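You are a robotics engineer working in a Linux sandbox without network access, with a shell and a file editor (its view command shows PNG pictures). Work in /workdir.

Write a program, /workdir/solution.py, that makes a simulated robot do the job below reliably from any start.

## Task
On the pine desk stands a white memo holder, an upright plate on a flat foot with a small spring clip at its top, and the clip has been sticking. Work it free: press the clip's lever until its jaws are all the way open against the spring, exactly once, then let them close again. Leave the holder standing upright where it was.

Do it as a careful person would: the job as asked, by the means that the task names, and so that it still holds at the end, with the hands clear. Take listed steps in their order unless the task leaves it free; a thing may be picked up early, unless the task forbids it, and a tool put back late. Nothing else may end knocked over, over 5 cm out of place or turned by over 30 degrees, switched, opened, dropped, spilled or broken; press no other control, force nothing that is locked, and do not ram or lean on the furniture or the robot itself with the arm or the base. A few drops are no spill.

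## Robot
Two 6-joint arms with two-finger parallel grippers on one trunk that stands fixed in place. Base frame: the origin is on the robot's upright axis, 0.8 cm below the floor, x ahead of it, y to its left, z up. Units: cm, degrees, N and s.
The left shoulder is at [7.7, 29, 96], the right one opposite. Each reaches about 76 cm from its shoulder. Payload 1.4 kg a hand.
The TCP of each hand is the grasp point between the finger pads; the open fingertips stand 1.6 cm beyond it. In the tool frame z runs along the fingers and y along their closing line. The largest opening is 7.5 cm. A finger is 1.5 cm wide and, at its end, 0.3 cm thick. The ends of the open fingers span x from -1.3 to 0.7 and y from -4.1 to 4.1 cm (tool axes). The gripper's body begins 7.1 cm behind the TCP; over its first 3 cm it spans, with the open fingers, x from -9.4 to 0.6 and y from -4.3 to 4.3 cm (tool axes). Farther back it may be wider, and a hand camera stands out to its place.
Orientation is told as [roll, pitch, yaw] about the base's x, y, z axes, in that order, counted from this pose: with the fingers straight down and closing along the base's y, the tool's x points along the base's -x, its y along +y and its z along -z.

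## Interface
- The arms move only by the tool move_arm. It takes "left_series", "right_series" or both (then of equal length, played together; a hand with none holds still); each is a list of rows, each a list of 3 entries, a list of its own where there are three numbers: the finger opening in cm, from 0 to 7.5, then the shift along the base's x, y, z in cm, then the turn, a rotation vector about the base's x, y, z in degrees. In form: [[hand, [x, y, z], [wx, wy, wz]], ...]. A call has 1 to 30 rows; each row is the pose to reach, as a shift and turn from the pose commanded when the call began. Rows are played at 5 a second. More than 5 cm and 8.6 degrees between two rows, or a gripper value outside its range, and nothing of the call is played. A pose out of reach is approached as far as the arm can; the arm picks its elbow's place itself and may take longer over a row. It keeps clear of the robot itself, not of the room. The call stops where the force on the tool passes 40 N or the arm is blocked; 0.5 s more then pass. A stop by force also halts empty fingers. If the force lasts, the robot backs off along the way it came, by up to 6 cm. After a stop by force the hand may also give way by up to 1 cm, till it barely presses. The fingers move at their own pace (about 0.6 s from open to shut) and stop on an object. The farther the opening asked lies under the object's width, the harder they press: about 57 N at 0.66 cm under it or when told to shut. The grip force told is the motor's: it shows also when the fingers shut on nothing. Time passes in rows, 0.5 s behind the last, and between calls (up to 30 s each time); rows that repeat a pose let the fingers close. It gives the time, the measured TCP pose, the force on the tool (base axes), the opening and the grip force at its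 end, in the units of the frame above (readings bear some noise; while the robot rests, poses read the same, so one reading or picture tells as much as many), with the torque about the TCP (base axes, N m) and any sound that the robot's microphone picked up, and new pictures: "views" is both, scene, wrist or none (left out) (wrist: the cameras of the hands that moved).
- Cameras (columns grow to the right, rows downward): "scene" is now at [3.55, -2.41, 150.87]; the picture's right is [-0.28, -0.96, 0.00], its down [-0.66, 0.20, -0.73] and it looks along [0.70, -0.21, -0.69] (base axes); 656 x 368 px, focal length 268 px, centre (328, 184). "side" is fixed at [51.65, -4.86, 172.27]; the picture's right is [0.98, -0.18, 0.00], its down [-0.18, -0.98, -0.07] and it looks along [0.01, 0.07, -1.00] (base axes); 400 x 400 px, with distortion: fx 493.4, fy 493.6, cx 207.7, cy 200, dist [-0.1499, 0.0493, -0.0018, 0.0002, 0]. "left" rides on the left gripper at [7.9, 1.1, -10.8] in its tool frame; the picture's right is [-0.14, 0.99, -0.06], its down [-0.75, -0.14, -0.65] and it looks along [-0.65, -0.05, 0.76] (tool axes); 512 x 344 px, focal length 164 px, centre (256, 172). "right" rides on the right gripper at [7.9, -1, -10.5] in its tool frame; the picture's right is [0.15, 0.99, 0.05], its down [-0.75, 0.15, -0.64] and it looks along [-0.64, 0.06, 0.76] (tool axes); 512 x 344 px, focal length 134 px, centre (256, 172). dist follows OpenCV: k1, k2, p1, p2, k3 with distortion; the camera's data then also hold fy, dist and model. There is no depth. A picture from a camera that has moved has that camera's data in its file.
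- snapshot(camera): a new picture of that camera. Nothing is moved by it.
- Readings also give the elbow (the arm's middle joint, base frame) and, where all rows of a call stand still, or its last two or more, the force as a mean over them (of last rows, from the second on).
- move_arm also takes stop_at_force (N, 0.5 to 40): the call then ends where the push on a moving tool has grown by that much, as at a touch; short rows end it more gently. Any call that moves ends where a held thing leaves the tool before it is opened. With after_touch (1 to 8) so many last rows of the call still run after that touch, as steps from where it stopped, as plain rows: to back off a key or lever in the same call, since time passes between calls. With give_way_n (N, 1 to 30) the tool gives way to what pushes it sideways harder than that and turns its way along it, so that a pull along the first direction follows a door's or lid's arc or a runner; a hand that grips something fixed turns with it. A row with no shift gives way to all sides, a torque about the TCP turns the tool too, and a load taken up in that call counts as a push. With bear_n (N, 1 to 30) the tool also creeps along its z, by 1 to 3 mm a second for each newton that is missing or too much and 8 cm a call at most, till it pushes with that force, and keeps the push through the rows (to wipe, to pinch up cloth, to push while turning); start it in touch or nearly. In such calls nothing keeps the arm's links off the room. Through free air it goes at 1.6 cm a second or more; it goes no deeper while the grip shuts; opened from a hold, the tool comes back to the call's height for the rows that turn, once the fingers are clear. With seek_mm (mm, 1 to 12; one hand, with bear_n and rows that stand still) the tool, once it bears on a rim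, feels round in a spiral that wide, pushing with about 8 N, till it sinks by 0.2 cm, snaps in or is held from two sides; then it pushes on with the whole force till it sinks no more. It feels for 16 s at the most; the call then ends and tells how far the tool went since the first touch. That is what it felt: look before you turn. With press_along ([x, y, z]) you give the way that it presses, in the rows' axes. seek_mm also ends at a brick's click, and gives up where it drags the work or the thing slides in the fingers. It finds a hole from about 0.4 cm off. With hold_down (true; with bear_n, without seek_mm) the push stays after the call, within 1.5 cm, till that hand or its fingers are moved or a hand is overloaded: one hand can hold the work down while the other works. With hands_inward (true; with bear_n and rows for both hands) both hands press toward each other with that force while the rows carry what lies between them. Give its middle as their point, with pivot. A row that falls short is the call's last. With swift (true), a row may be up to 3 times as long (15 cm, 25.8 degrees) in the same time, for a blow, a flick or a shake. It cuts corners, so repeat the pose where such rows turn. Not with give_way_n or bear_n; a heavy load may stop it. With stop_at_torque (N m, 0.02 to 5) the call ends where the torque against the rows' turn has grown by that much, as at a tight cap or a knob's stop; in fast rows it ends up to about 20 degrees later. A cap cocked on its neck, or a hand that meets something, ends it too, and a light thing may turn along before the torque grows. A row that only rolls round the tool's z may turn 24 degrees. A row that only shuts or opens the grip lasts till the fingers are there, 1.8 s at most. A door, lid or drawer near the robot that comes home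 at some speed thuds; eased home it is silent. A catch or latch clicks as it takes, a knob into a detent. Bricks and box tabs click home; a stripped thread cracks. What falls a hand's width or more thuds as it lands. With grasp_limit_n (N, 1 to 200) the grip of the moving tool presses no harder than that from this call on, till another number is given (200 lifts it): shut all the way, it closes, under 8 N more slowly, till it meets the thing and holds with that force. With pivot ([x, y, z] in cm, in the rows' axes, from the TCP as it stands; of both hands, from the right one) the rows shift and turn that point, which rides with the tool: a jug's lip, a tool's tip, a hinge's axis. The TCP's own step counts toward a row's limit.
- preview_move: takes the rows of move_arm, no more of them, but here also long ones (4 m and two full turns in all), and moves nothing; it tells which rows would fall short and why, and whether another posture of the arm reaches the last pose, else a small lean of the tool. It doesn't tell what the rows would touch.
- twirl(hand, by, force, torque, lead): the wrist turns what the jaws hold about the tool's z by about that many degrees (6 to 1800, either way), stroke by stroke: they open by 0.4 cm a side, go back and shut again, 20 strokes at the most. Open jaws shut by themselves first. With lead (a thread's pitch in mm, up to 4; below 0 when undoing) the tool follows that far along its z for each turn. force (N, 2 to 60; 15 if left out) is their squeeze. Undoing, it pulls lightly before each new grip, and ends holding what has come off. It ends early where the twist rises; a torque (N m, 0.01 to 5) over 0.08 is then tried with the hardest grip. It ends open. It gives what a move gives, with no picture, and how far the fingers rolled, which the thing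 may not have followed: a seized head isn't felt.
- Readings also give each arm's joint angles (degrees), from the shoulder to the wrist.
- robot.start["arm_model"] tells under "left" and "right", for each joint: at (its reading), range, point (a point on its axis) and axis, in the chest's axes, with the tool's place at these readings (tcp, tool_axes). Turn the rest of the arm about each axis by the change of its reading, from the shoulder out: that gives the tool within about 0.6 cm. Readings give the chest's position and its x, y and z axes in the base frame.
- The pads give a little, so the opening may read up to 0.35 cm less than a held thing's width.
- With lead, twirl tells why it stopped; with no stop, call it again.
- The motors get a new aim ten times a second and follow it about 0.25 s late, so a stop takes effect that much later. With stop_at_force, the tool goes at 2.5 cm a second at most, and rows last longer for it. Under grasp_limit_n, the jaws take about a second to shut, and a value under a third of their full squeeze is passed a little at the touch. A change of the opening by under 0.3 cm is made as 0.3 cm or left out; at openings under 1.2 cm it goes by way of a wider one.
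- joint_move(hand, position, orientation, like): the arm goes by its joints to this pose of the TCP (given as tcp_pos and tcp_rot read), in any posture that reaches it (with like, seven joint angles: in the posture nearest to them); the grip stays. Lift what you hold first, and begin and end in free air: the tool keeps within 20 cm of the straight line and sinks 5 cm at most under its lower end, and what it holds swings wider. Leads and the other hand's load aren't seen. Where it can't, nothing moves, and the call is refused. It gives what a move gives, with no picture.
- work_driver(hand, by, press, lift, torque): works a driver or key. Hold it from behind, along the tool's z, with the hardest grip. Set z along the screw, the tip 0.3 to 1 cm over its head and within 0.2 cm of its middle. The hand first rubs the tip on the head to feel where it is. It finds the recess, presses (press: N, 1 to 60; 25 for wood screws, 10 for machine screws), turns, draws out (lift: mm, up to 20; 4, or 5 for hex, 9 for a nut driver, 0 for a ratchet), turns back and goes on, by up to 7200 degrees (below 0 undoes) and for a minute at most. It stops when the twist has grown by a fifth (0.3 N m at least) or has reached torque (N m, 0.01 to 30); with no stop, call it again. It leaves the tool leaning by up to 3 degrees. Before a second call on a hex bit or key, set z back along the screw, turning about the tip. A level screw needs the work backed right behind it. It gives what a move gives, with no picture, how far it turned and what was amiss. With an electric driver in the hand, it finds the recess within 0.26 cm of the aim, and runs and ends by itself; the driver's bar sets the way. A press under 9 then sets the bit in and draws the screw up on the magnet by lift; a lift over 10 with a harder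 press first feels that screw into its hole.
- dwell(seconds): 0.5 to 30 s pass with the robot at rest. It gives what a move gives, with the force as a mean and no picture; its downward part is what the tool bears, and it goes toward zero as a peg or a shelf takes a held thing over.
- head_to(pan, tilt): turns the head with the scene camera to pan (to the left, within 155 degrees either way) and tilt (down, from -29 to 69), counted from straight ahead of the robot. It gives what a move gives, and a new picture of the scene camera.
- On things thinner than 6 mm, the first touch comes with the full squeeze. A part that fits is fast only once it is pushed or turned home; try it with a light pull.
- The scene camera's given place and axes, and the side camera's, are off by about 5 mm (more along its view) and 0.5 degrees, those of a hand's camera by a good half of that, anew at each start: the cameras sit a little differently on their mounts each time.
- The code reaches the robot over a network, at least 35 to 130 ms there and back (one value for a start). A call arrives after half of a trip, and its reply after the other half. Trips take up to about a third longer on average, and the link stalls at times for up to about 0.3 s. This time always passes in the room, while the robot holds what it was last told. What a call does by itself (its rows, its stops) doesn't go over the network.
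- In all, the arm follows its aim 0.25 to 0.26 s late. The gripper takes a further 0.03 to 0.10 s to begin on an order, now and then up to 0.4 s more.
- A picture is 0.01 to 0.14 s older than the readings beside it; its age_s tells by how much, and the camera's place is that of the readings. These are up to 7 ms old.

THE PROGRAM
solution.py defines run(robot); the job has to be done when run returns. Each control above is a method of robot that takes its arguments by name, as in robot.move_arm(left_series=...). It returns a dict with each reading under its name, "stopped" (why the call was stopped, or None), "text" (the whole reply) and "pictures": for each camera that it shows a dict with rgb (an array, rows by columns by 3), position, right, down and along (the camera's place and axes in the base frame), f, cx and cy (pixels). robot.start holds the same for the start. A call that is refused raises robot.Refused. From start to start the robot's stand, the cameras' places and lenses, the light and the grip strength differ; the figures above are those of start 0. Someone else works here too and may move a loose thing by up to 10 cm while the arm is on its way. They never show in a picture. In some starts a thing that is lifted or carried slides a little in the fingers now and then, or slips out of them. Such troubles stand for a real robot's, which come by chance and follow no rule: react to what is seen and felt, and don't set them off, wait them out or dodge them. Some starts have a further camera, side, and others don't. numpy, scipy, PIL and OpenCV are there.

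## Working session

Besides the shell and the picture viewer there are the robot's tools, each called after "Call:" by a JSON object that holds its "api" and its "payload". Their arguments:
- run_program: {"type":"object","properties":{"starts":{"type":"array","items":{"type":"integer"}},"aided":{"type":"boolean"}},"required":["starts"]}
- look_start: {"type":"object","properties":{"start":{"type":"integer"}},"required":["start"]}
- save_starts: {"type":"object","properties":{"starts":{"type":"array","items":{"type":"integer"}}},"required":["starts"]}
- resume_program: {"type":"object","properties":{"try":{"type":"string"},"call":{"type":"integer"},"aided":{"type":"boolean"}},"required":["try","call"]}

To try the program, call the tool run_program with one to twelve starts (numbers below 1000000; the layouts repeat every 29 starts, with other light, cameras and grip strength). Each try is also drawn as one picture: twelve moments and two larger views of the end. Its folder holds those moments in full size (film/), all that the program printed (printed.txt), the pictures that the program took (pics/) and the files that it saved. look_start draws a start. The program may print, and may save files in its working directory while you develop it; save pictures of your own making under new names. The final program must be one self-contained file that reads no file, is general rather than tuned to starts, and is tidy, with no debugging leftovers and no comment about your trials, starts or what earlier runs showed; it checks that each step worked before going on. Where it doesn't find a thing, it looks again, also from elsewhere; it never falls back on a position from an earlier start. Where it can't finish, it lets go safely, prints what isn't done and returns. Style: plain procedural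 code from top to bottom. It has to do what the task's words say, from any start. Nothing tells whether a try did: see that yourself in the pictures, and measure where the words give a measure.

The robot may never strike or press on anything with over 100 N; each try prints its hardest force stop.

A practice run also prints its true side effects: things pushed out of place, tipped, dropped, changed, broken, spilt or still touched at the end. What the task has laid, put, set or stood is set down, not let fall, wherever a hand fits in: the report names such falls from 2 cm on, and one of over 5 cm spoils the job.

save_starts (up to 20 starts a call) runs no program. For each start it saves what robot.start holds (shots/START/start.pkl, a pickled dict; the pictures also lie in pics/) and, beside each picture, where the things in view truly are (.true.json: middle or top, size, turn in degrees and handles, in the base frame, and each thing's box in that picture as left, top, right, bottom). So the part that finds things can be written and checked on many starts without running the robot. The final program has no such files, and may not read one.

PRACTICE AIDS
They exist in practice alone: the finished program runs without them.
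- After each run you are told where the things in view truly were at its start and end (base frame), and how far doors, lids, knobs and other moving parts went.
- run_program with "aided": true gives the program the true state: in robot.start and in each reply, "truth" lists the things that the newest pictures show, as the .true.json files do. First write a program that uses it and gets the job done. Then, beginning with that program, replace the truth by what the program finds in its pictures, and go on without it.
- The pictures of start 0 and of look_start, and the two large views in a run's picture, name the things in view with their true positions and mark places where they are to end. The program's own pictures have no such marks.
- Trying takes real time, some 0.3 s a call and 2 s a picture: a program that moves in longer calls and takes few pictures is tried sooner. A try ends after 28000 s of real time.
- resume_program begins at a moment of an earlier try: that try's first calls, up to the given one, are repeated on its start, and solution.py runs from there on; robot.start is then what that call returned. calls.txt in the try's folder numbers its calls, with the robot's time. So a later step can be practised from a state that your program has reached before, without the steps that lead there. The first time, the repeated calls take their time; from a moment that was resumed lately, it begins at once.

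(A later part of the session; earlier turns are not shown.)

```bash
cd /workdir; wc dev/master.py; sed -n 1,420p dev/master.py
```

```text
 1009  6291 49950 dev/master.py
"""Works the memo holder's clip free: opens its jaws all the way, once, and lets them close.

The holder is too light to stand against the clip's spring. So one hand grips the plate beside the clip and turns it
toward the other hand, which presses the lever with its shut fingertips. Then the holder is slid back and let go.

Units are cm, degrees and N. A `holder` is a dict of its foot's place, its axes and its scale; its x runs along the
plate and its y from the lever's side to the back. The `rig` is a dict of the robot and all that is known so far.
Each arm's readings are somewhat off, so each hand goes by what its own camera shows.
"""
import itertools

import cv2
import numpy as np
from scipy.optimize import minimize
from scipy.spatial.transform import Rotation

UP = np.array([0.0, 0.0, 1.0])
SIDE = {"left": 1, "right": -1}
OTHER = {"left": "right", "right": "left"}

# The arms.
JOINTS = [0, 1, 3, 4, 5, 6]                                          # the readings that belong to moving joints
JOINT_STIFFNESS = np.array([140.0, 140.0, 140.0, 17.5, 17.5, 17.5])  # N cm per degree
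JOINT_FRICTION = np.array([0.2, 0.75, 0.35, 0.2, 0.27, 0.2])         # how far a moving joint trails its aim
LEAST_ELBOW_BEND = 16.0
LEAST_WRIST_BEND = 11.0
READY = np.array([0.0, -18, 122, 32, 76, -14])                       # joint angles that leave the desk in view
REACH_RESERVE = np.array([3.5, 0.0, -3.0])                           # kept in hand for the error of the readings
WRIST_ROOM = 20.0                                                    # the robot keeps its wrists about this far apart

# The hands, in the tool frame.
TOOL_DOWN = np.diag([-1.0, 1.0, -1.0])
GRIPPING_CORNER = np.array([-0.85, 0.0, 1.6])
PRESSING_CORNER = np.array([0.35, 0.0, 1.6])
FINGER_FLARE = 38.0                                                  # of the edge behind the gripping corner
WRIST = np.array([-4.4, 0.0, -16.6])

# The holder at scale 1, in its own frame.
HALF_WIDTH = 4.25
LEAN = 8.0
MIDDLE = np.array([0.0, 0.0, 7.0])
PIVOT = np.array([0.0, -0.87, 13.63])
JAW_HALF_WIDTH = 1.8
JAW_DROP = 1.5
PRESS_POINT = PIVOT + [0.0, -0.48, 2.0]
DESK_HEIGHT = 75.2                                                   # only for first looks; the hands see the rest

# Holding and pressing. A grip is the hand's pitch, its inset from the plate's edge and its drop under the pivot.
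GRIPS = np.array([(25, 2.5, 3.4), (20, 2.5, 3.2), (15, 2.5, 2.9), (10, 2.0, 1.9), (5, 1.7, 1.2)])
THINNEST_PLATE = 0.1
THICKEST_PLATE = 0.55
BEARING_FORCE = 2.5
PRESS_DIP = 10.0
PRESS_FORCES = (1, 3, 5, 7, 10, 13, 16, 19, 22, 25, 28)
FIRM_FORCE = 19                                                      # reached even if the lever stops before
AT_HOME = (2.3, 26.0)                                                # by how much the holder may end shifted and turned

# Seeing.
BOX_EDGES = [(a, (a + 1) % 3, (a + 2) % 3, s, t) for a in range(3) for s in (-1, 1) for t in (-1, 1)]
BOX_CORNERS = np.array(list(itertools.product((-1, 1), repeat=3)))
DIRECTIONS = 16
GLARE = 1.008                                                        # a white thing looks this much larger from afar
LEAST_SHARES = (0.65, 0.6, 0.55, 0.5, 0.5)                           # of the outline that must fit, round by round


# ------------------------------------------------------------------------------------------------------------ geometry

def unit(vector):
    return np.asarray(vector, float) / np.linalg.norm(vector)


def grid(*values):
    return np.array(list(itertools.product(*values)))


def turn(axis, degrees):
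    return cv2.Rodrigues(unit(axis) * np.radians(degrees))[0]


def rotation(vector):
    return Rotation.from_rotvec(vector, degrees=True).as_matrix()


def turn_between(start, end):
    return Rotation.from_matrix(end @ start.T).as_rotvec(degrees=True)


def axes_from(z, y):
    z = unit(z)
    y = unit(y - z * (y @ z))
    return np.column_stack([np.cross(y, z), y, z])


def heading(direction, pitch=0.0):
    """The direction made level, and then pitched down."""
    return unit(direction * [1, 1, 0]) * np.cos(np.radians(pitch)) - UP * np.sin(np.radians(pitch))


# ------------------------------------------------------------------------------------------------------------ the arms

def forward(rig, hand, angles):
    """The tool's place and axes at these joint angles, and the joints' points and axes."""
    model = rig["model"][hand]
    rot, shift, points, axes = np.eye(3), rig["chest"], [], []
    for angle, j in zip(angles, JOINTS):
        point, axis = np.array(model["point"][j]), unit(model["axis"][j])
        points.append(rot @ point + shift)
        axes.append(rot @ axis)
        rot = rot @ turn(axis, angle - model["at"][j])
        shift = points[-1] - rot @ point
    return rot @ model["tcp"] + shift, rot @ np.array(model["tool_axes"]).T, np.array(points), np.array(axes)


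def inverse(rig, hand, position, rot, guess=None, tolerance=0.02):
    """The joint angles for a pose of the tool, or None if it is out of reach."""
    low, high = np.array(rig["model"][hand]["range"])[JOINTS].T + [[3.0], [-3.0]]
    low[[2, 4]] = LEAST_ELBOW_BEND, LEAST_WRIST_BEND
    angles = np.array([15.0, 30, 90, -20, 90, 0] if guess is None else guess)
    for _ in range(40):
        p, r, points, axes = forward(rig, hand, angles)
        error = np.r_[position - p, 0.3 * turn_between(r, rot)]
        if np.linalg.norm(error) < 0.02:
            break
        jacobian = np.vstack([np.radians(np.cross(axes, p - points)).T, 0.3 * axes.T])
        step = np.linalg.solve(jacobian.T @ jacobian + 1e-4 * np.eye(6), jacobian.T @ error)
        moved = np.clip(angles + step / max(1.0, np.abs(step).max() / 20), low, high)
        if np.abs(moved - angles).max() < 0.005:
            break
        angles = moved
    return angles if np.linalg.norm(error) < tolerance else None


def measured(rig, hand):
    return np.array(rig["reply"][hand + "_joint angles"])[JOINTS]


def tool_pose(rig, hand):
    rot = Rotation.from_euler("xyz", rig["reply"][hand + "_tcp_rot"], degrees=True).as_matrix()
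    return np.array(rig["reply"][hand + "_tcp_pos"]), rot @ TOOL_DOWN


def reach(rig, hand, position, rot, guess=None, tolerance=1.0):
    """The joint angles that come nearest to a pose which the hand has to take."""
    for first in (measured(rig, hand) if guess is None else guess, None):
        angles = inverse(rig, hand, position, rot, first, tolerance)
        if angles is not None:
            return angles
    raise RuntimeError(f"a pose of the {hand} hand is out of reach")


def rows_to(rig, hand, aims):
    """The rows of move_arm that lead from the hand's present aim through these joint aims."""
    position, rot = forward(rig, hand, rig["aim"][hand])[:2]
    poses = [forward(rig, hand, angles)[:2] for angles in aims]
    return [[rig["opening"][hand], (p - position).tolist(), turn_between(rot, r).tolist()] for p, r in poses]


def move(rig, routes, step=3.0, rest=2):
    """Leads each hand through its list of joint aims, in rows of at most `step` cm, and rests for some rows."""
    paths = {hand: [rig["aim"][hand]] for hand in routes}
    for goals in zip(*routes.values()):
        spans = [0.5]
        for hand, goal in zip(routes, goals):
            poses = [forward(rig, hand, angles)[:2] for angles in np.linspace(paths[hand][-1], goal, 7)]
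            spans += [6 * max(np.linalg.norm(b[0] - a[0]), np.linalg.norm(turn_between(a[1], b[1])) / 2) / step
                      for a, b in zip(poses, poses[1:])]
        for hand, goal in zip(routes, goals):
            paths[hand] += list(np.linspace(paths[hand][-1], goal, int(np.ceil(max(spans))) + 1)[1:])
    paths = {hand: path[1:] + path[-1:] * rest for hand, path in paths.items()}
    for first in range(0, max(map(len, paths.values())), 30):
        pieces = {hand: path[first:first + 30] for hand, path in paths.items()}
        rig["reply"] = rig["robot"].move_arm(**{hand + "_series": rows_to(rig, hand, pieces[hand]) for hand in routes})
        stopped = rig["reply"]["stopped"]
        rig["aim"].update({hand: measured(rig, hand) if stopped else pieces[hand][-1] for hand in routes})
        if stopped:
            raise RuntimeError(f"a move was stopped: {stopped}")


def set_opening(rig, hand, opening):
    rig["opening"][hand] = opening
    move(rig, {hand: [rig["aim"][hand]]}, rest=3)


def slack(rig, hand, change):
    """How far each joint's aim has to lead for the joint to make this change against its friction."""
    lag, way = rig["aim"][hand] - measured(rig, hand), np.sign(change)
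    sag = rig["sag"][hand] = np.clip(rig["sag"][hand], lag - JOINT_FRICTION - 0.4, lag + JOINT_FRICTION + 0.4)
    taut = way * (lag - sag) > 0.5 * JOINT_FRICTION
    return np.where(taut | (np.abs(change) < 0.1), lag, sag + way * JOINT_FRICTION)


def go_to(rig, hand, position, rot, tolerance=0.25):
    """A short and exact move: takes up the joints' slack first, and goes on until the readings agree."""
    goal = reach(rig, hand, position, rot)
    for _ in range(3):
        lead = slack(rig, hand, goal - measured(rig, hand))
        move(rig, {hand: [measured(rig, hand) + lead, goal + lead]}, step=1.2)
        if np.linalg.norm(tool_pose(rig, hand)[0] - forward(rig, hand, goal)[0]) < tolerance:
            break


def yield_under(rig, hand, angles, point, force):
    """How far beyond its place each joint must aim for the hand to exert a force at a point."""
    _, _, points, axes = forward(rig, hand, angles)
    return (np.cross(axes, point - points) @ force) / JOINT_STIFFNESS


def hands_fit(rig, aims):
    """Whether the robot lets its two hands aim this close to each other."""
    series = {hand + "_series": rows_to(rig, hand, np.linspace(rig["aim"][hand], aims[hand], 4)[1:]) for hand in aims}
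    return "other arm" not in rig["robot"].preview_move(**series)["text"]


def hand_shapes(rig, hand):
    """The corners of the two fingers and of the gripper's body, in the base frame."""
    position, rot = tool_pose(rig, hand)
    gap = rig["reply"][hand + "_grip_width"] / 2
    profile = ((0.4, 1.7, 0.35), (-0.9, 1.7, 0.35), (1.0, -3.5, 2.2), (1.0, -6.5, 2.6), (-6.5, -6.5, 2.6))
    finger = np.array([[x, gap + y, z] for x, z, thickness in profile for y in (0, thickness)])
    body = grid((-9.4, 1.0), (-4.6, 4.6), (-6.5, -12.0))
    return [position + shape @ rot.T for shape in (finger, finger * [1, -1, 1], body)]


# ---------------------------------------------------------------------------------------------------------- the holder

def white_parts():
    """The foot and the plate, each as its middle, its axes and its half sizes in the holder's frame."""
    return [(np.array([0.0, 0.0, 0.15]), np.eye(3), np.array([HALF_WIDTH, 2.51, 0.15])),
            (np.array([0.0, -1.02, 7.19]), turn([1, 0, 0], -LEAN), np.array([HALF_WIDTH, 0.18, 6.96]))]


def lever_part(opened=0.0):
    axes = turn([1, 0, 0], LEAN - opened)
    return PIVOT + 0.55 * axes[:, 2], axes, np.array([JAW_HALF_WIDTH, 0.06, JAW_DROP + 0.55])


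def standing(foot, yaw, scale):
    return {"foot": np.array([foot[0], foot[1], DESK_HEIGHT]), "axes": turn(UP, yaw), "scale": scale}


def yaw_of(holder):
    return np.degrees(np.arctan2(holder["axes"][1, 0], holder["axes"][0, 0]))


def on_holder(holder, points):
    """Points of the holder's frame in the base frame."""
    return holder["foot"] + holder["scale"] * points @ holder["axes"].T


def from_holder(holder, points):
    """Points of the base frame in the holder's frame."""
    return (points - holder["foot"]) @ holder["axes"] / holder["scale"]


def shifted(holder, shift):
    return dict(holder, foot=holder["foot"] + shift)


def turned(holder, degrees, centre=None):
    centre = holder["foot"] if centre is None else centre
    rot = turn(UP, degrees)
    return dict(holder, foot=centre + rot @ (holder["foot"] - centre), axes=rot @ holder["axes"])


def varied(holder, change):
    """The holder shifted and turned about its middle by six numbers."""
    rot, middle = rotation(change[3:]), on_holder(holder, MIDDLE)
    return dict(holder, foot=middle + rot @ (holder["foot"] - middle) + change[:3], axes=rot @ holder["axes"])


def difference(start, end):
    """The six numbers by which one pose of the holder is varied into another."""
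    return np.r_[on_holder(end, MIDDLE) - on_holder(start, MIDDLE), turn_between(start["axes"], end["axes"])]


def within(holder, target, distance, degrees):
    miss = difference(holder, target)
    return np.linalg.norm(miss[:3]) < distance and np.linalg.norm(miss[3:]) < degrees


def grip_pose(holder, hand, grip, skew=0.0):
    """The pose of the tool on this hand's edge of the plate, askew to the plate by so many degrees."""
    pitch, inset, drop = grip
    along = SIDE[hand] * holder["axes"][:, 0]
    _, behind, rising = (holder["axes"] @ turn([1, 0, 0], -LEAN)).T
    corner = on_holder(holder, PIVOT) + holder["scale"] * (0.76 * behind + (inset - HALF_WIDTH) * along) - drop * rising
    rot = axes_from(along * np.cos(np.radians(pitch)) - rising * np.sin(np.radians(pitch)), SIDE[hand] * behind)
    return corner - rot @ GRIPPING_CORNER, turn(UP, skew) @ rot


def press_line(holder):
    return holder["axes"] @ turn([1, 0, 0], -PRESS_DIP)[:, 1]


def press_pose(holder, hand, slant, advance):
    """The pose of the tool, slanted away from the other hand, with its fingertip this far beyond the shut lever."""
    upright = holder["axes"][:, 2]
    rot = axes_from(turn(upright, -SIDE[hand] * slant) @ press_line(holder), SIDE[hand] * upright)
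    return on_holder(holder, PRESS_POINT) + advance * press_line(holder) - rot @ PRESSING_CORNER, rot


def way_to_lever(holder, hand, slant):
    """The two poses by which the pressing hand comes: high before the lever, and then level with it."""
    position, rot = press_pose(holder, hand, slant, -7)
    return (position + 5 * UP - 3 * rot[:, 2], rot), (position + UP, rot)


# -------------------------------------------------------------------------------------------------------------- seeing

def project(picture, points):
    local = (points - picture["position"]) @ np.array([picture["right"], picture["down"], picture["along"]]).T
    return picture["f"] * local[..., :2] / np.maximum(local[..., 2:], 0.1) + [picture["cx"], picture["cy"]]


def on_desk(picture, pixel):
    """The point of the desk's top that a pixel shows."""
    across = (pixel - np.array([picture["cx"], picture["cy"]])) / picture["f"]
    ray = picture["along"] + across @ np.array([picture["right"], picture["down"]])
    return picture["position"] + ray * (DESK_HEIGHT - picture["position"][2]) / ray[2]


def sample(image, pixels):
    flat = pixels.reshape(-1, pixels.shape[-2], 2).astype(np.float32)
    values = cv2.remap(image, flat[..., 0], flat[..., 1], cv2.INTER_LINEAR, borderMode=cv2.BORDER_CONSTANT)
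    return values.reshape(pixels.shape[:-1] + image.shape[2:])


def edge_strength(view, pixels, normals):
    step = np.linalg.norm(sample(view["colour"], pixels - normals) - sample(view["colour"], pixels + normals), axis=-1)
    return step / (step + 0.2)


def prepare(picture, hidden=()):
    """A view: the picture with maps of its balanced colours, of how white it is, and of where no hand hides it."""
    view = dict(picture, position=np.array(picture["position"], float))
    rgb = cv2.GaussianBlur(picture["rgb"].astype(np.float32), (0, 0), 0.6) + 4
    light = rgb.mean(axis=2)
    neutral = (light > np.percentile(light, 55)) & (np.ptp(rgb, axis=2) < 0.3 * light)
    rgb = rgb / np.median(rgb[neutral] if neutral.sum() > 100 else rgb.reshape(-1, 3), axis=0)
    light = rgb.mean(axis=2)
    tint = np.ptp(rgb, axis=2) / light
    view["colour"] = np.log(rgb + 0.1)
    view["white"] = np.clip((0.42 - tint) / 0.2, 0, 1) * np.clip((light - 0.3) / 0.2, 0, 1)
    view["pale"] = np.clip((0.7 - tint) / 0.56, 0, 1) * np.clip((light - 0.25) / 0.2, 0, 1)
    free = np.pad(np.ones(np.array(light.shape) - 4, np.uint8), 2)
    for points in hidden:
        cv2.fillConvexPoly(free, cv2.convexHull(np.round(project(view, points)).astype(np.int32)), 0)
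    view["free"] = cv2.erode(free, np.ones((5, 5))).astype(np.float32)
    return view


def in_line_with(part, eye, points):
    """For each point, whether its line of sight passes through the part."""
    middle, axes, half = part
    origin, rays = (eye - middle) @ axes, (points - eye) @ axes + 1e-9
    near, far = (-half - origin) / rays, (half - origin) / rays
    return np.minimum(near, far).max(axis=1) < np.maximum(near, far).min(axis=1)


def outline(view, holder, parts, covers, spacing):
    """Points on the visible rim of the parts: in the holder's frame, in the picture, and their outward normals."""
    eye, found = from_holder(holder, view["position"]), []
    for part in parts:
        middle, axes, half = part
        origin, rim = (eye - middle) @ axes, []
        for a, b, c, s, t in BOX_EDGES:
            if (s * origin[b] > half[b]) != (t * origin[c] > half[c]):
                count = max(1, round(2 * half[a] / spacing))
                edge = np.zeros((count, 3, 3))  # each point, its neighbour on the edge, and the part's middle
                edge[:, :2, a] = ((np.arange(count) + 0.5) / count * 2 - 1)[:, None] * half[a] + [0, 0.05]
                edge[:, :2, b], edge[:, :2, c] = s * half[b], t * half[c]
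                rim.append(edge)
        rim = middle + np.concatenate(rim) @ axes.T
        for other in parts + covers:
            if other is not part:
                rim = rim[~in_line_with(other, eye, rim[:, 0])]
        found.append(rim)
    rim = np.concatenate(found)
    pixels = project(view, on_holder(holder, rim))
    normals = (pixels[:, 1] - pixels[:, 0])[:, ::-1] * [1, -1]
    lengths = np.linalg.norm(normals, axis=1) + 1e-9
    normals *= (np.sign(((pixels[:, 0] - pixels[:, 2]) * normals).sum(axis=1)) / lengths)[:, None]
    keep = lengths > 0.25 * np.median(lengths)
    return rim[keep, 0], pixels[keep, 0], normals[keep]


def rim_maps(view):
    """For each outward direction, how much each pixel looks like the rim of a white thing."""
    pixels = np.dstack(np.meshgrid(*map(np.arange, view["white"].shape[::-1])))
    angles = np.arange(DIRECTIONS) * 2 * np.pi / DIRECTIONS
    normals = 1.1 * np.column_stack([np.cos(angles), np.sin(angles)])
    strengths, maps = [edge_strength(view, pixels, normal) for normal in normals], []
    for i, normal in enumerate(normals):
        rim = (strengths[i] - 0.5 * strengths[i - DIRECTIONS // 4]) * sample(view["white"], pixels - normal)
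        maps.append(cv2.GaussianBlur(0.25 + view["free"] * (rim - 0.25), (0, 0), 0.8))
    return maps


def search(view, rims, guesses, radius):
    """Slides the outline of each guess over the picture; gives the holder at the place where it matches best."""
    margin, size = radius + 60, 2 * radius + 1
    rims = [np.pad(rim, margin, constant_values=0.2) for rim in rims]
    best_score, best = -np.inf, None
    for guess in guesses:
        _, pixels, normals = outline(view, guess, white_parts(), [lever_part()], 0.8)
        corners = np.clip(np.round(pixels).astype(int) + margin - radius, 0, np.array(rims[0].shape[::-1]) - size)
        kinds = np.round(np.arctan2(normals[:, 1], normals[:, 0]) * DIRECTIONS / (2 * np.pi)).astype(int) % DIRECTIONS
        scores = sum(rims[kind][y:y + size, x:x + size] for kind, (x, y) in zip(kinds, corners)) / len(kinds)
        if scores.max() > best_score:
            down, right = np.array(np.unravel_index(scores.argmax(), scores.shape)) - radius
            pixel_size = (on_holder(guess, MIDDLE) - view["position"]) @ view["along"] / view["f"]
            best_score = scores.max()
            best = shifted(guess, pixel_size * (right * np.array(view["right"]) + down * np.array(view["down"])))
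    return best


def find_edges(view, pixels, normals, span):
    """How far along its normal each rim point's edge lies, and how clear that edge is."""
    offsets = np.arange(-span - 1, span + 1.01, 0.25)
    line = pixels[:, None] + offsets[:, None] * normals[:, None]
```

```bash
cd /workdir; sed -n 420,760p dev/master.py
```

```text
    line = pixels[:, None] + offsets[:, None] * normals[:, None]
    colour = sum(sample(view["colour"], line + side * normals[:, None, ::-1] * [1, -1]) for side in (-1, 0, 1)) / 3
    steps = np.linalg.norm(colour[:, 6:] - colour[:, :-6], axis=2)
    middle = steps[:, 1:-1]
    peaks = (middle >= steps[:, :-2]) & (middle > steps[:, 2:])
    merit = peaks * middle / (middle + 0.1) * (sample(view["free"], line[:, 4:-4]) > 0.5)
    merit *= sample(view["white"], line[:, 4:-4] - 1.5 * normals[:, None])
    best = (merit * np.exp(-0.5 * (offsets[4:-4] / span) ** 2)).argmax(axis=1)
    rows = np.arange(len(pixels))
    before, at, after = steps[rows, best], steps[rows, best + 1], steps[rows, best + 2]
    fine = np.clip((after - before) / (2 * (2 * at - before - after) + 1e-6), -0.5, 0.5)
    return offsets[4:-4][best] + 0.25 * fine, merit[rows, best]


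def refine(view, holder, expected, spreads):
    """Fits the outline to the picture's edges, within the spreads of what is expected; gives the share that fits."""
    change = difference(expected, holder)
    for span in (4, 4, 3, 3, 2, 2, 1.5, 1.5, 1.5):
        points, pixels, normals = outline(view, varied(expected, change), white_parts(), [lever_part()], 0.4)
        offsets, merit = find_edges(view, pixels, normals, span)
        nudged = np.array([on_holder(varied(expected, change + 0.01 * nudge), points) for nudge in np.diag(spreads)])
        slopes = ((project(view, nudged) - pixels) * normals).sum(axis=2).T / 0.01
        step = np.zeros(6)
        for _ in range(3):
            weights = merit ** 2 / (1 + ((offsets - slopes @ step) / (0.35 * span)) ** 2) ** 2
            step = np.linalg.solve(slopes.T @ (weights[:, None] * slopes) + np.eye(6),
                                   slopes.T @ (weights * offsets) - change / spreads)
        change = change + step * spreads
    visible = sample(view["free"], pixels) > 0.5
    fitting = (np.abs(offsets) < 0.8) & (merit > 0.3)
    return fitting[visible].sum() / max(visible.sum(), 30), varied(expected, change)


def silhouette(view, holder, corner, size):
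    """The holder's white shape in a square of the picture, and the zone that takes in a margin around it."""
    image = np.zeros((4 * size, 4 * size), np.uint8)
    for middle, axes, half in white_parts():
        pixels = 4 * (project(view, on_holder(holder, middle + (BOX_CORNERS * half) @ axes.T)) - corner) + 1.5
        cv2.fillConvexPoly(image, cv2.convexHull(np.round(16 * pixels).astype(np.int32)), 255, shift=4)
    shape = cv2.resize(image, (size, size), interpolation=cv2.INTER_AREA).astype(np.float32) / 255
    return cv2.GaussianBlur(shape, (0, 0), 0.9), cv2.dilate(shape, np.ones((9, 9), np.uint8))


def square_around(view, holder, size):
    """The corner of a square of the picture around the holder, and how pale its pixels are."""
    left, top = np.clip(np.round(project(view, on_holder(holder, MIDDLE))).astype(int), 0, view["pale"].shape[::-1])
    return np.array([left, top]) - size // 2, np.pad(view["pale"], size // 2)[top:top + size, left:left + size]


def mismatch(numbers, view, corner, pale):
    """How badly a holder of this place, yaw and scale explains a square of the picture."""
    x, y, yaw, scale = numbers
    shape, zone = silhouette(view, standing([x, y], yaw, scale), corner, len(pale))
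    return (zone * (pale - shape) ** 2).sum() / max((shape ** 2).sum(), 1.0) + 2 * (scale - 1) ** 2


def find_on_desk(picture):
    """Looks for the holder's white shape all over the desk; gives how well it matches (up to 1) and the holder."""
    view, size, radius = prepare(picture), 80, 20
    candidates, fits = [], []
    for x, y, yaw in itertools.product(range(48, 89, 10), range(-30, 31, 10), range(-130, 51, 10)):
        holder = standing([x, y], yaw, 1.0)
        corner, pale = square_around(view, holder, size + 2 * radius)
        shape, zone = silhouette(view, holder, corner + radius, size)
        misfit = cv2.matchTemplate(pale, shape, cv2.TM_SQDIFF, mask=zone) / max((shape ** 2).sum(), 1.0)
        foot = on_desk(view, project(view, holder["foot"]) + cv2.minMaxLoc(misfit)[2] - radius)
        candidates.append((misfit.min() + (shape.sum() < 20), foot[0], foot[1], yaw))
    for _, x, y, yaw in sorted(candidates)[:8]:
        simplex = [x, y, yaw, 1.0] + np.vstack([np.zeros(4), np.diag([0.7, 0.7, 6, 0.04])])
        fits.append(minimize(mismatch, simplex[0], (view, *square_around(view, standing([x, y], yaw, 1.0), size)),
                             method="Nelder-Mead", options={"initial_simplex": simplex, "xatol": 0.05, "fatol": 1e-3}))
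    best = min(fits, key=lambda fit: fit.fun)
    rough = standing(best.x[:2], *best.x[2:])
    _, fine = refine(view, rough, rough, np.array([4, 4, 4, 0.3, 0.3, 5]))
    foot = on_desk(view, project(view, fine["foot"]))
    stretch = np.linalg.norm(foot - view["position"]) / np.linalg.norm(fine["foot"] - view["position"])
    return 1 - best.fun, standing(foot, yaw_of(fine), stretch * fine["scale"] / GLARE)


def find_near(view, expected, shift, twist):
    """Fits the holder in a hand's view, given how far off (cm, degrees) it may be; gives the share that fits too."""
    sight = on_holder(expected, MIDDLE) - view["position"]
    along, across, rims = unit(sight), unit(np.cross(sight, UP)), rim_maps(view)
    spreads = np.array([shift, shift, shift, 0.6 * twist, 0.6 * twist, twist])
    steps = grid(np.linspace(-1.5, 1.5, 7), np.linspace(-1.2, 1.2, 7), np.linspace(-1.4, 1.4, 5))
    best_share, best = refine(view, expected, expected, spreads)
    for wide, nod in itertools.product((1.0, 1.7), (0.0, -0.9, 0.9)):
        if best_share > (0.94 if wide == 1 or shift > 1 else 0.75):
            break
        changes = [np.r_[shift * deeper * along, twist * (roll * along + nod * across + yaw * UP)]
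                   for deeper, roll, yaw in steps]
        radius = int(3 + 2.5 * wide * shift * view["f"] / np.linalg.norm(sight))
        holder = search(view, rims, [varied(expected, wide * change) for change in changes], radius)
        for _ in range(2):
            share, holder = refine(view, holder, expected, wide * spreads)
        if share > best_share + 0.03 * wide ** 2:
            best_share, best = share, holder
    return best_share, best


def finger_offset(shots):
    """How far the dark fingers show from where the camera's data put them, in the tool's axes."""
    z = np.arange(-5.6, 1.0, 0.2)
    thickness = np.interp(z, [-5.8, -3.1, -1.9, -0.6, 1.0], [1.85, 0.95, 0.57, 0.4, 0.2])
    best = np.zeros(3)
    for span in (1.0, 0.15):
        offsets = best + grid(*[np.linspace(-span, span, 21)] * 3)
        scores = -0.1 * (offsets ** 2).sum(axis=1)
        for picture, (position, rot), opening in shots:
            rims = np.array([np.vstack([np.column_stack([0.85 - 0.12 * z, side * (opening / 2 + thickness + margin), z])
                                        for side in (-1, 1)]) for margin in (-0.12, 0.12)])
            pixels = project(picture, position + (rims[:, None] + offsets[:, None]) @ rot.T)
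            inner, outer = sample(np.log(picture["rgb"].astype(np.float32).mean(axis=2) + 10), pixels)
            scores += np.tanh((outer - inner) / 0.5).clip(-0.2).mean(axis=1)
        best = offsets[np.argmax(scores)]
    return best


def grip_error(view, holder, hand, grip):
    """By how much the holding finger, a dark wedge on the plate, differs from the grip that it should have."""
    middle, axes, half = white_parts()[1]
    spots = middle + grid(np.arange(-4.05, 4.1, 0.15), [-half[1]], np.arange(-1.0, 6.8, 0.15)) @ axes.T
    spots = on_holder(holder, spots[~in_line_with(lever_part(), from_holder(holder, view["position"]), spots)])
    light = np.exp(sample(view["colour"], project(view, spots)).mean(axis=1))
    dark = (0.64 - light / np.median(light)) * sample(view["free"], project(view, spots))
    errors, covered = grid([0.0], np.linspace(-2, 2, 41), np.linspace(-2, 2, 41)), []
    for error in errors:
        position, rot = grip_pose(holder, hand, grip + error)
        x, _, z = ((spots - position) @ rot - GRIPPING_CORNER).T
        covered.append(dark[(z < 0) & (x > np.tan(np.radians(FINGER_FLARE)) * z) & (x < 1.25 - 0.12 * z)].sum())
    return errors[np.argmax(covered)]


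def jaw_angle(view, holder):
    """The opening of the jaws at which the lever's outline lies best on the picture's edges."""
    angles, clearness = range(-4, 31), []
    for angle in angles:
        _, pixels, normals = outline(view, holder, [lever_part(angle)], [], 0.15)
        pixels = pixels + grid((-0.5, 0, 0.5), (-0.5, 0, 0.5))[:, None]
        free = sample(view["free"], pixels)
        clearness.append(((edge_strength(view, pixels, normals) * free).sum(axis=1) / (free.sum(axis=1) + 1)).max())
    return angles[np.argmax(clearness)]


def snapshot(rig, camera):
    return rig["robot"].snapshot(camera=camera)["pictures"][camera]


def study_fingers(rig, hand):
    """Learns from pictures of the fingers, shut and open, how far the hand's camera is off its given place."""
    for opening in (0.0, 7.5):
        set_opening(rig, hand, opening)
        rig["finger shots"][hand].append((snapshot(rig, hand), tool_pose(rig, hand), opening))
    rig["finger offset"][hand] = finger_offset(rig["finger shots"][hand][-4:])


def see(rig, hand, expected, shift=0.6, twist=2.0):
    """The holder as this hand's camera shows it, in the frame of this arm's readings."""
    picture = snapshot(rig, hand)
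    position = picture["position"] - tool_pose(rig, hand)[1] @ rig["finger offset"][hand]
    rig["view"] = prepare(dict(picture, position=position), hand_shapes(rig, hand))
    share, holder = find_near(rig["view"], expected, shift, twist)
    well_known = rig["held"] and shift < 2
    if share < rig["least share"] - (0.2 if well_known else 0):
        raise RuntimeError(f"the {hand} hand does not see the holder where it should be")
    return holder


def survey(rig):
    """Takes both hands out of the way and finds the holder with the head's camera, looking around if need be."""
    move(rig, {hand: [READY] for hand in SIDE}, step=3.8)
    match, holder = find_on_desk(snapshot(rig, "scene"))
    for pan, tilt in ((0, 48), (-20, 45), (20, 45), (0, 33)):
        if match > 0.86:
            break
        picture = rig["robot"].head_to(pan=pan, tilt=tilt)["pictures"]["scene"]
        match, holder = max((match, holder), find_on_desk(picture), key=lambda found: found[0])
    if match < 0.75:
        raise RuntimeError("no upright holder is in sight")
    return holder


# ------------------------------------------------------------------------------------------------------------ planning

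def choose_grip(rig, holder, hands):
    """The hand, the grip and the least skew against the plate with which its edge can be reached."""
    for skew, grip, hand in itertools.product(range(0, 41, 2), GRIPS, hands):
        if inverse(rig, hand, *grip_pose(holder, hand, grip + rig["grip trim"], SIDE[hand] * skew)) is not None:
            return hand, grip, SIDE[hand] * skew
    raise RuntimeError("the holder's edge is out of reach")


def look_pose(rig, holder, hand):
    """Joint angles that hold the hand's camera above and beside the holder, clear of its top."""
    for distance, pitch in ((11, 50), (14, 46), (17, 42), (21, 38), (26, 34)):
        for aside in (25, 10, 40, -15, 55):
            toward = turn(UP, SIDE[hand] * aside) @ holder["axes"][:, 0] * SIDE[hand]
            rot = axes_from(heading(toward, pitch), np.cross(UP, toward))
            angles = inverse(rig, hand, holder["foot"] + 21 * UP - distance * heading(toward), rot)
            if angles is not None:
                return angles
    raise RuntimeError("no hand can look at the holder")


def standoff(rig, holder, hand, grip, skew, back, up):
    """Joint angles for the open hand, drawn back from its grip, raised, and pitched so that it sees the foot."""
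    for extra, pitch in itertools.product(range(0, 31, 3), (25, 18)):
        position, rot = grip_pose(holder, hand, [pitch, *grip[1:]], skew + SIDE[hand] * extra)
        angles = inverse(rig, hand, position - back * heading(rot[:, 2]) + up * UP, rot)
        if angles is not None:
            return angles
    raise RuntimeError("the holder's edge is out of reach")


def wrist_gap(rig, holder, angles):
    """The distance between the aims of the holding and the pressing wrist while the hands push against each other."""
    wrists = []
    for force, hand in zip((-20.0, 20.0), angles):
        lead = yield_under(rig, hand, angles[hand], on_holder(holder, PRESS_POINT), force * press_line(holder))
        position, rot = forward(rig, hand, angles[hand] + lead)[:2]
        wrists.append(position + rot @ WRIST)
    return np.linalg.norm(wrists[0] - wrists[1])


def work_place(rig, grip):
    """The holder, turned and pulled as little as gives the pressing hand reach and room, and that hand's slant."""
    hand, other = rig["holding"], OTHER[rig["holding"]]
    least_cost, best = np.inf, None
    for pull, degrees in itertools.product((0, 2, 4, 6), sorted(range(-90, 91, 5), key=abs)):
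        cost = abs(degrees) + pull * (pull + 4)
        if cost >= least_cost:
            continue
        place = shifted(turned(rig["home"], degrees), [-pull, 0, 0])
        holding = inverse(rig, hand, *grip_pose(turned(place, -4 * SIDE[hand]), hand, grip))
        if holding is None:
            continue
        holding = inverse(rig, hand, *grip_pose(place, hand, grip), holding, tolerance=np.inf)
        for slant in (30, 25, 20):
            pressing = inverse(rig, other, *press_pose(shifted(place, REACH_RESERVE), other, slant, 1.0))
            high, _ = way_to_lever(turned(place, 4 * SIDE[hand]), other, slant)
            if pressing is not None and inverse(rig, other, *high, pressing) is not None:
                pressing = inverse(rig, other, *press_pose(place, other, slant, 1.0), pressing, tolerance=np.inf)
                cost += 30 * max(0, WRIST_ROOM - wrist_gap(rig, place, {hand: holding, other: pressing}))
                if cost < least_cost:
                    least_cost, best = cost, (place, slant)
                break
    if best is None:
        raise RuntimeError("the lever is out of reach")
    return best


def fit_slant(rig, hand, holder, planned):
    """The slant nearest to the planned one with which the hand can make its whole stroke."""
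    slants = sorted(range(planned + 6, 4, -2), key=lambda slant: abs(slant - planned))
    for tolerance, slant in itertools.product((0.02, 0.6), slants):
        poses = [press_pose(holder, hand, slant, advance) for advance in (-3.0, 1.2)]
        if all(inverse(rig, hand, *pose, measured(rig, hand), tolerance) is not None for pose in poses):
            return slant
    raise RuntimeError("the lever is out of reach")


# ------------------------------------------------------------------------------------------------------------- holding

def approach(rig, holder):
    """Chooses the hand that will hold the plate, and brings it up to the plate's edge, looking as it goes."""
    rig["grip trim"] = np.zeros(3)
    hand = rig["holding"] = choose_grip(rig, holder, [rig["holding"]] if rig["home"] else SIDE)[0]
    study_fingers(rig, hand)
    move(rig, {hand: [look_pose(rig, holder, hand)]})
    study_fingers(rig, hand)
    TRACE(rig, "off", rig["finger offset"][hand].round(1))
    holder = see(rig, hand, holder, 2.2, 5)
    _, grip, skew = choose_grip(rig, holder, [hand])
    route = [standoff(rig, holder, hand, grip, skew, back, up) for back, up in ((8, 7), (6, 2))]
    rig["at plate"] = True
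    move(rig, {hand: route})
    return see(rig, hand, holder, 1.2, 3)


def grip_miss(rig, holder, grip):
    """How far the holding hand is from its grip on the holder."""
    hand = rig["holding"]
    return np.linalg.norm(grip_pose(holder, hand, grip + rig["grip trim"])[0] - tool_pose(rig, hand)[0])


def place_fingers(rig, holder, grip, skew):
    """Steers the open fingers onto the plate's edge by sight."""
    hand, trim = rig["holding"], rig["grip trim"]
    for tolerance in (0.4, 0.4, 0.4, 0.7):
        if inverse(rig, hand, *grip_pose(holder, hand, grip + trim, skew), tolerance=0.2) is None:
            _, grip, skew = choose_grip(rig, holder, [hand])
        go_to(rig, hand, *grip_pose(holder, hand, grip + trim, skew))
        holder = see(rig, hand, holder, 0.8)
        if grip_miss(rig, holder, grip) < tolerance:
            return holder, grip, skew
    raise RuntimeError("the fingers did not get to the plate's edge")


def let_go(rig, width):
    """Opens the holding fingers little by little."""
    rig["held"] = None
    for opening in (1.5, 2.5, 4.0, 7.5):
        if rig["opening"][rig["holding"]] < opening <= width:
            set_opening(rig, rig["holding"], opening)


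def held_holder(rig):
    """Where the holder is now, going by the hand that holds it."""
    holder, (before, rot_before) = rig["held"]
    now, rot_now = tool_pose(rig, rig["holding"])
    rot = rot_now @ rot_before.T
    return dict(holder, foot=now + rot @ (holder["foot"] - before), axes=rot @ holder["axes"])


def shut_on_nothing(rig):
    return rig["reply"][rig["holding"] + "_grip_width"] < THINNEST_PLATE


def check_hold(rig):
    """Feels that the plate is between the fingers, and sees how it sits there."""
    hand = rig["holding"]
    if shut_on_nothing(rig):
        rig["held"] = None
        raise RuntimeError("the plate has slipped out of the fingers")
    rig["held"] = see(rig, hand, held_holder(rig), twist=3), tool_pose(rig, hand)


def take_hold(rig, holder, grip, skew):
    """Grips the plate beside the clip; tries less deep if the fingers shut on the clip, and deeper if on nothing."""
    hand = rig["holding"]
    opening = rig["opening"][hand]
    for _ in range(3):
        holder, grip, skew = place_fingers(rig, holder, grip, skew)
        rig["lag"] = rig["aim"][hand] - measured(rig, hand)
        for closing in (2.0, 0.0, 0.0):
            set_opening(rig, hand, closing)
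        width = rig["reply"][hand + "_grip_width"]
        if width > THINNEST_PLATE:
            rig["home"] = rig["home"] or holder
            holder, skew = turned(holder, skew, grip_pose(holder, hand, grip)[0]), 0
        if THINNEST_PLATE < width < THICKEST_PLATE:
```

```bash
cd /workdir; sed -n 760,1010p dev/master.py; cat dev/devlog.py
```

```text
        if THINNEST_PLATE < width < THICKEST_PLATE:
            rig["held"] = holder, tool_pose(rig, hand)
            check_hold(rig)
            return grip
        TRACE(rig, "width", width)
        rig["grip trim"][1] += -0.8 if width > THINNEST_PLATE else 1.0
        let_go(rig, opening)
        holder = see(rig, hand, holder, twist=5)
    raise RuntimeError("the fingers did not shut on the plate")


def mend_hold(rig, hand, holder, grip):
    """Sees with the free hand that the holding finger is well on the plate and clear of the jaw; else grips anew."""
    for _ in range(4):
        error = grip_error(rig["view"], holder, rig["holding"], grip)
        pitch, inset, drop = grip + error
        inset_at_jaw = inset - max(0, drop - JAW_DROP) / np.tan(np.radians(pitch + FINGER_FLARE))
        TRACE(rig, "grip", round(inset, 1), round(drop, 1), round(2.45 - inset_at_jaw, 2))
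        if inset > 1.1 and inset_at_jaw < HALF_WIDTH - JAW_HALF_WIDTH - 0.4:
            return holder
        expected = held_holder(rig)
        has_slid = grip_miss(rig, expected, grip) > 0.9
        if not has_slid:
            rig["grip trim"] -= 0.8 * error
        let_go(rig, 2.5)
        grip = take_hold(rig, see(rig, rig["holding"], expected, twist=3), grip, 0)
        holder = see(rig, hand, holder, 1.0, 3)
    raise RuntimeError("the holding finger is not clear of the jaw")


def carrying_pose(rig, target, share=1.0):
    """The pose of the holding hand when it has brought the holder this share of the way to the target."""
    holder, (position, rot) = held_holder(rig), tool_pose(rig, rig["holding"])
    part = rotation(share * turn_between(holder["axes"], target["axes"]))
    return holder["foot"] + share * (target["foot"] - holder["foot"]) + part @ (position - holder["foot"]), part @ rot


def slide(rig, target, lead):
    """Slides the held holder over the desk, bearing lightly on it; gives by how much the joints fell short."""
    hand, route = rig["holding"], []
    angles, twist = measured(rig, hand), np.linalg.norm(difference(held_holder(rig), target)[3:])
    for share in np.linspace(0, 1, 2 + int(twist / 5))[1:]:
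        position, rot = carrying_pose(rig, target, share)
        angles = reach(rig, hand, position, rot, angles)
        route.append(angles + lead + yield_under(rig, hand, angles, position, -BEARING_FORCE * UP))
    move(rig, {hand: route}, step=1.5)
    check_hold(rig)
    return angles - measured(rig, hand)


def set_back(rig):
    """Slides the holder back to where it stood, turned as little from it as the arm's reach allows."""
    hand, lead = rig["holding"], rig["lag"]
    check_hold(rig)
    for skew in range(0, 61, 2):
        target = shifted(turned(rig["home"], SIDE[hand] * skew), [-max(0, skew - 16) / 6, 0, 0])
        if inverse(rig, hand, *carrying_pose(rig, target), measured(rig, hand), tolerance=0.2) is not None:
            break
    for _ in range(3):
        if within(held_holder(rig), target, 0.6, 4):
            break
        lead = lead + 0.7 * slide(rig, target, lead)


def draw_off(rig):
    """Draws the empty hand off the plate."""
    hand, rig["at plate"] = rig["holding"], False
    (position, rot), route = tool_pose(rig, hand), []
    for back, up in ((4, 2), (8, 7)):
        place = position - back * heading(rot[:, 2]) + up * UP
        for extra in range(0, 31, 3):
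            angles = inverse(rig, hand, place, turn(UP, SIDE[hand] * extra) @ rot, measured(rig, hand), tolerance=0.5)
            if angles is not None:
                route.append(angles)
                break
    move(rig, {hand: route + [READY]}, step=2.5)


# ------------------------------------------------------------------------------------------------------------ pressing

def bring_finger(rig, hand, slant):
    """Brings the shut fingers of the free hand in front of the lever."""
    held = held_holder(rig)
    holder = standing(on_holder(held, MIDDLE), yaw_of(held), held["scale"])
    high, level = (reach(rig, hand, *pose, tolerance=3.0) for pose in way_to_lever(holder, hand, slant))
    study_fingers(rig, hand)
    rig["way back"] = [{hand: READY}, {hand: high}]
    move(rig, {hand: [high]})
    study_fingers(rig, hand)
    set_opening(rig, hand, 0.0)
    move(rig, {hand: [level]})
    rig["way back"].append({hand: level})
    holder = see(rig, hand, holder, 2.2, 5)
    slant = fit_slant(rig, hand, holder, slant)
    TRACE(rig, "finger", rig["finger offset"][hand].round(1), slant)
    go_to(rig, hand, *press_pose(holder, hand, slant, -3.0), tolerance=0.6)
    return see(rig, hand, holder), slant


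def tip_on_lever(rig, hand, holder):
    """How far the fingertip is beside and above the point to be pressed, and how far it has turned the lever."""
    position, rot = tool_pose(rig, hand)
    aside, deeper, above = from_holder(holder, position + rot @ PRESSING_CORNER) - PRESS_POINT
    arm = (PRESS_POINT - PIVOT)[2]
    return aside, above, LEAN + np.degrees(np.arctan2(deeper - arm * np.tan(np.radians(LEAN)), arm + above))


def press(rig, hand, holder, slant, trim):
    """Pushes the lever harder and harder while the other hand pushes back, until the lever yields no more.

    Ends early if the fingertip is off its point, and then gives the way by which it is off.
    """
    holding = rig["holding"]
    rest, anchor, held = rig["aim"][holding], measured(rig, holding), held_holder(rig)
    touching = reach(rig, hand, *press_pose(shifted(holder, trim), hand, slant, 0.0))
    through = reach(rig, hand, *press_pose(shifted(holder, trim), hand, slant, 1.0))
    lead = slack(rig, hand, through - measured(rig, hand))
    move(rig, {hand: [measured(rig, hand) + lead]}, rest=0)
    push, resist, opened = press_line(holder), -heading(held["axes"][:, 1]), []
    for force in PRESS_FORCES:
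        angles = touching + min(force / 10, 1) * (through - touching)
        aims = {holding: rest + yield_under(rig, holding, anchor, on_holder(held, PRESS_POINT), force * resist),
                hand: angles + lead + yield_under(rig, hand, angles, on_holder(holder, PRESS_POINT), force * push)}
        if force > 10:
            rig["pressed"] = True
            if not hands_fit(rig, aims):
                TRACE(rig, "guard", force)
                break
        move(rig, {name: [aim] for name, aim in aims.items()}, step=0.35, rest=3)
        holder = see(rig, hand, holder)
        aside, above, angle = tip_on_lever(rig, hand, holder)
        TRACE(rig, force, (aside, above, angle))
        opened.append(angle)
        travel = angle - opened[0]
        badly_placed = force < 5 and (abs(above) > 0.38 or abs(aside) > 0.9)
        slipped_off = not -1.3 < above < 0.9 or abs(aside) > 2.4 or travel > 48
        if badly_placed or slipped_off:
            return holder["axes"] @ [aside, 0, above]
        rig["pressed"] |= travel > 18
        if rig["wide open"] and force >= FIRM_FORCE:
            break
        stalled = len(opened) > 2 and angle - opened[-3] < 3
        knocked_on_stop = "thud" in rig["reply"]["text"]
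        rig["wide open"] |= travel > 15 and (stalled or knocked_on_stop)
    return np.zeros(3)


def step_back(rig):
    """Takes the pressing hand one step back the way it came; off the lever, both hands ease slowly together."""
    aims = rig["way back"].pop()
    move(rig, {hand: [aim] for hand, aim in aims.items()}, step=0.4 if len(aims) == 2 else 3.0)


def work_lever(rig, hand, holder, slant):
    """Presses the lever once and lets it go; a touch that lands badly is taken back before the jaws have opened."""
    trim = np.zeros(3)
    for _ in range(6):
        go_to(rig, hand, *press_pose(holder, hand, slant, -1.4))
        holder = see(rig, hand, holder)
        rig["way back"].append(dict(rig["aim"]))
        go_to(rig, hand, *press_pose(holder, hand, slant, -0.6))
        trim = trim - 0.5 * press(rig, hand, see(rig, hand, holder), slant, trim)
        step_back(rig)
        holder = see(rig, hand, holder, 1.0, 3)
        if rig["pressed"]:
            TRACE(rig, "shut", jaw_angle(rig["view"], holder))
            rig["shut again"] = jaw_angle(rig["view"], holder) < 9
            return
    raise RuntimeError("the fingertip did not stay on the lever")


# ------------------------------------------------------------------------------------------------------------- the job

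def make_rig(robot):
    rig = {
        "robot": robot,
        "reply": robot.start,
        "model": robot.start["arm_model"],
        "chest": np.array(robot.start["chest position"]),
        "opening": {hand: 7.5 for hand in SIDE},
        "sag": {hand: np.zeros(6) for hand in SIDE},
        "finger shots": {hand: [] for hand in SIDE},
        "finger offset": {},
        "holding": None,    # the hand that is to hold the plate
        "at plate": False,  # that hand has to be drawn off the plate before it goes elsewhere
        "held": None,       # the holder and the pose of that hand, as last seen in its grip
        "home": None,       # the holder as that hand saw it stand when it first gripped it
        "home afar": None,  # the same as the head's camera saw it
        "way back": [],     # the joint aims by which the pressing hand came
        "pressed": False,
        "wide open": False,
        "shut again": False,
    }
    rig["aim"] = {hand: measured(rig, hand) for hand in SIDE}
    return rig


def hold_and_press(rig, surveyed):
    """Takes hold of the plate and presses the lever; once that is done, takes hold only if the holder is astray."""
    holder = approach(rig, surveyed)
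    if rig["home"] is None:
        rig["home afar"] = surveyed
    elif rig["pressed"] and within(holder, rig["home"], *AT_HOME):
        rig["home afar"] = surveyed
        return
    holding, grip, skew = choose_grip(rig, holder, [rig["holding"]])
    grip = take_hold(rig, holder, grip, skew)
    if not rig["pressed"]:
        place, slant = work_place(rig, grip)
        TRACE(rig, "plan", holding, grip[0], skew, difference(rig["home"], place).round()[[0, 5]], slant)
        slide(rig, place, rig["lag"])
        holder, slant = bring_finger(rig, OTHER[holding], slant)
        holder = mend_hold(rig, OTHER[holding], holder, grip)
        work_lever(rig, OTHER[holding], holder, slant)


def stands_at_home(rig, surveyed):
    return surveyed is not None and (rig["home"] is None or within(surveyed, rig["home afar"], *AT_HOME))


def attempt(step, rig, *arguments):
    try:
        return step(rig, *arguments)
    except (RuntimeError, rig["robot"].Refused) as trouble:
        print("Trouble:", trouble)
        return None


def run(robot):
    rig = make_rig(robot)
    holder = attempt(survey, rig)
    for share in LEAST_SHARES:
        if holder is None or rig["pressed"] and stands_at_home(rig, holder):
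            break
        rig["least share"] = share
        attempt(hold_and_press, rig, holder)
        while rig["way back"]:
            attempt(step_back, rig)
        if rig["held"]:
            attempt(set_back, rig)
        if rig["at plate"]:
            attempt(let_go, rig, 0.0 if shut_on_nothing(rig) else 7.5)  # opening beside the plate could tip it
            attempt(draw_off, rig)
        holder = attempt(survey, rig)
    checks = {"the lever was not pressed": rig["pressed"],
              "the jaws were not found to be all the way open": rig["wide open"],
              "the jaws were not seen shut again": rig["shut again"],
              "the holder was not seen standing where it stood": stands_at_home(rig, holder)}
    missing = [text for text, passed in checks.items() if not passed]
    print("Not done: " + "; ".join(missing) if missing else "Done.")


import pickle
LOG=[]; OUT=[]
def _thing(r,name):
    for t in r.get('truth',[]) or []:
        if t['name']==name: return t
class _Spy:
    def __init__(s,robot): s._r=robot; s.start=robot.start; s.Refused=robot.Refused; s.snap={}; s.n=0
    def __getattr__(s,name):
        f=getattr(s._r,name)
        def g(**kw):
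            r=f(**kw); s.n+=1
            if name in('snapshot','head_to'): s.snap=r
            if name=='move_arm':
                if 'heard' in r['text'].lower(): OUT.append('<'+r['text'].split('heard:')[-1].strip()[:20]+'>')
                LOG.append(dict(tag='move',n=s.n,aim=dict(_RIG[0]['aim']),last={k:v for k,v in r.items() if k not in('pictures','truth')}))
            return r
        return g
_RIG=[None]
_make=make_rig
def make_rig(robot): _RIG[0]=_make(robot); return _RIG[0]
def _entry(tag,**kw):
    rig=_RIG[0]; s=rig['robot'].snap
    LOG.append(dict(tag=tag,n=rig['robot'].n,pictures=s.get('pictures'),truth=s.get('truth'),last={k:v for k,v in rig['reply'].items() if k!='pictures'},aim=dict(rig['aim']),**kw))
_near=find_near
def find_near(view,expected,shift,twist):
    share,h=_near(view,expected,shift,twist); _entry('near',share=share,holder=h,expected=expected,prior=(shift,twist))
    LOG[-1]['pictures']={c:dict(p,position=view['position'],given=p['position']) for c,p in LOG[-1]['pictures'].items()}; return share,h
_desk=find_on_desk
def find_on_desk(p):
    m,h=_desk(p); _entry('desk',share=m,holder=h); return m,h
def TRACE(rig,*a):
    LOG.append(dict(tag='trace',a=a,n=rig['robot'].n))
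    if isinstance(a[0],str): OUT.append('['+' '.join(map(str,a))+']')
    else:
        j=_thing(rig['robot'].snap,'memo holder jaw'); OUT.append(f"{a[0]}:{j['now'] if j else None}/{a[1][2]:.1f}/{a[1][1]:.1f}"+(f"/x{a[1][0]:.1f}" if a[0] in (1,19) else ''))
_run=run
def run(robot):
    try: _run(_Spy(robot))
    finally:
        DK=[e['holder'] for e in LOG if e['tag']=='desk']; OUT.append(str(difference(DK[0],DK[-1]).round(1)[[0,1,5]]))
        print(' '.join(OUT),'min share',round(min([e['share'] for e in LOG if e['tag']=='near'] or [0]),2)); LOG.append(dict(tag='shots',shots=_RIG[0]['finger shots'])); pickle.dump(LOG,open('log.pkl','wb'))
```

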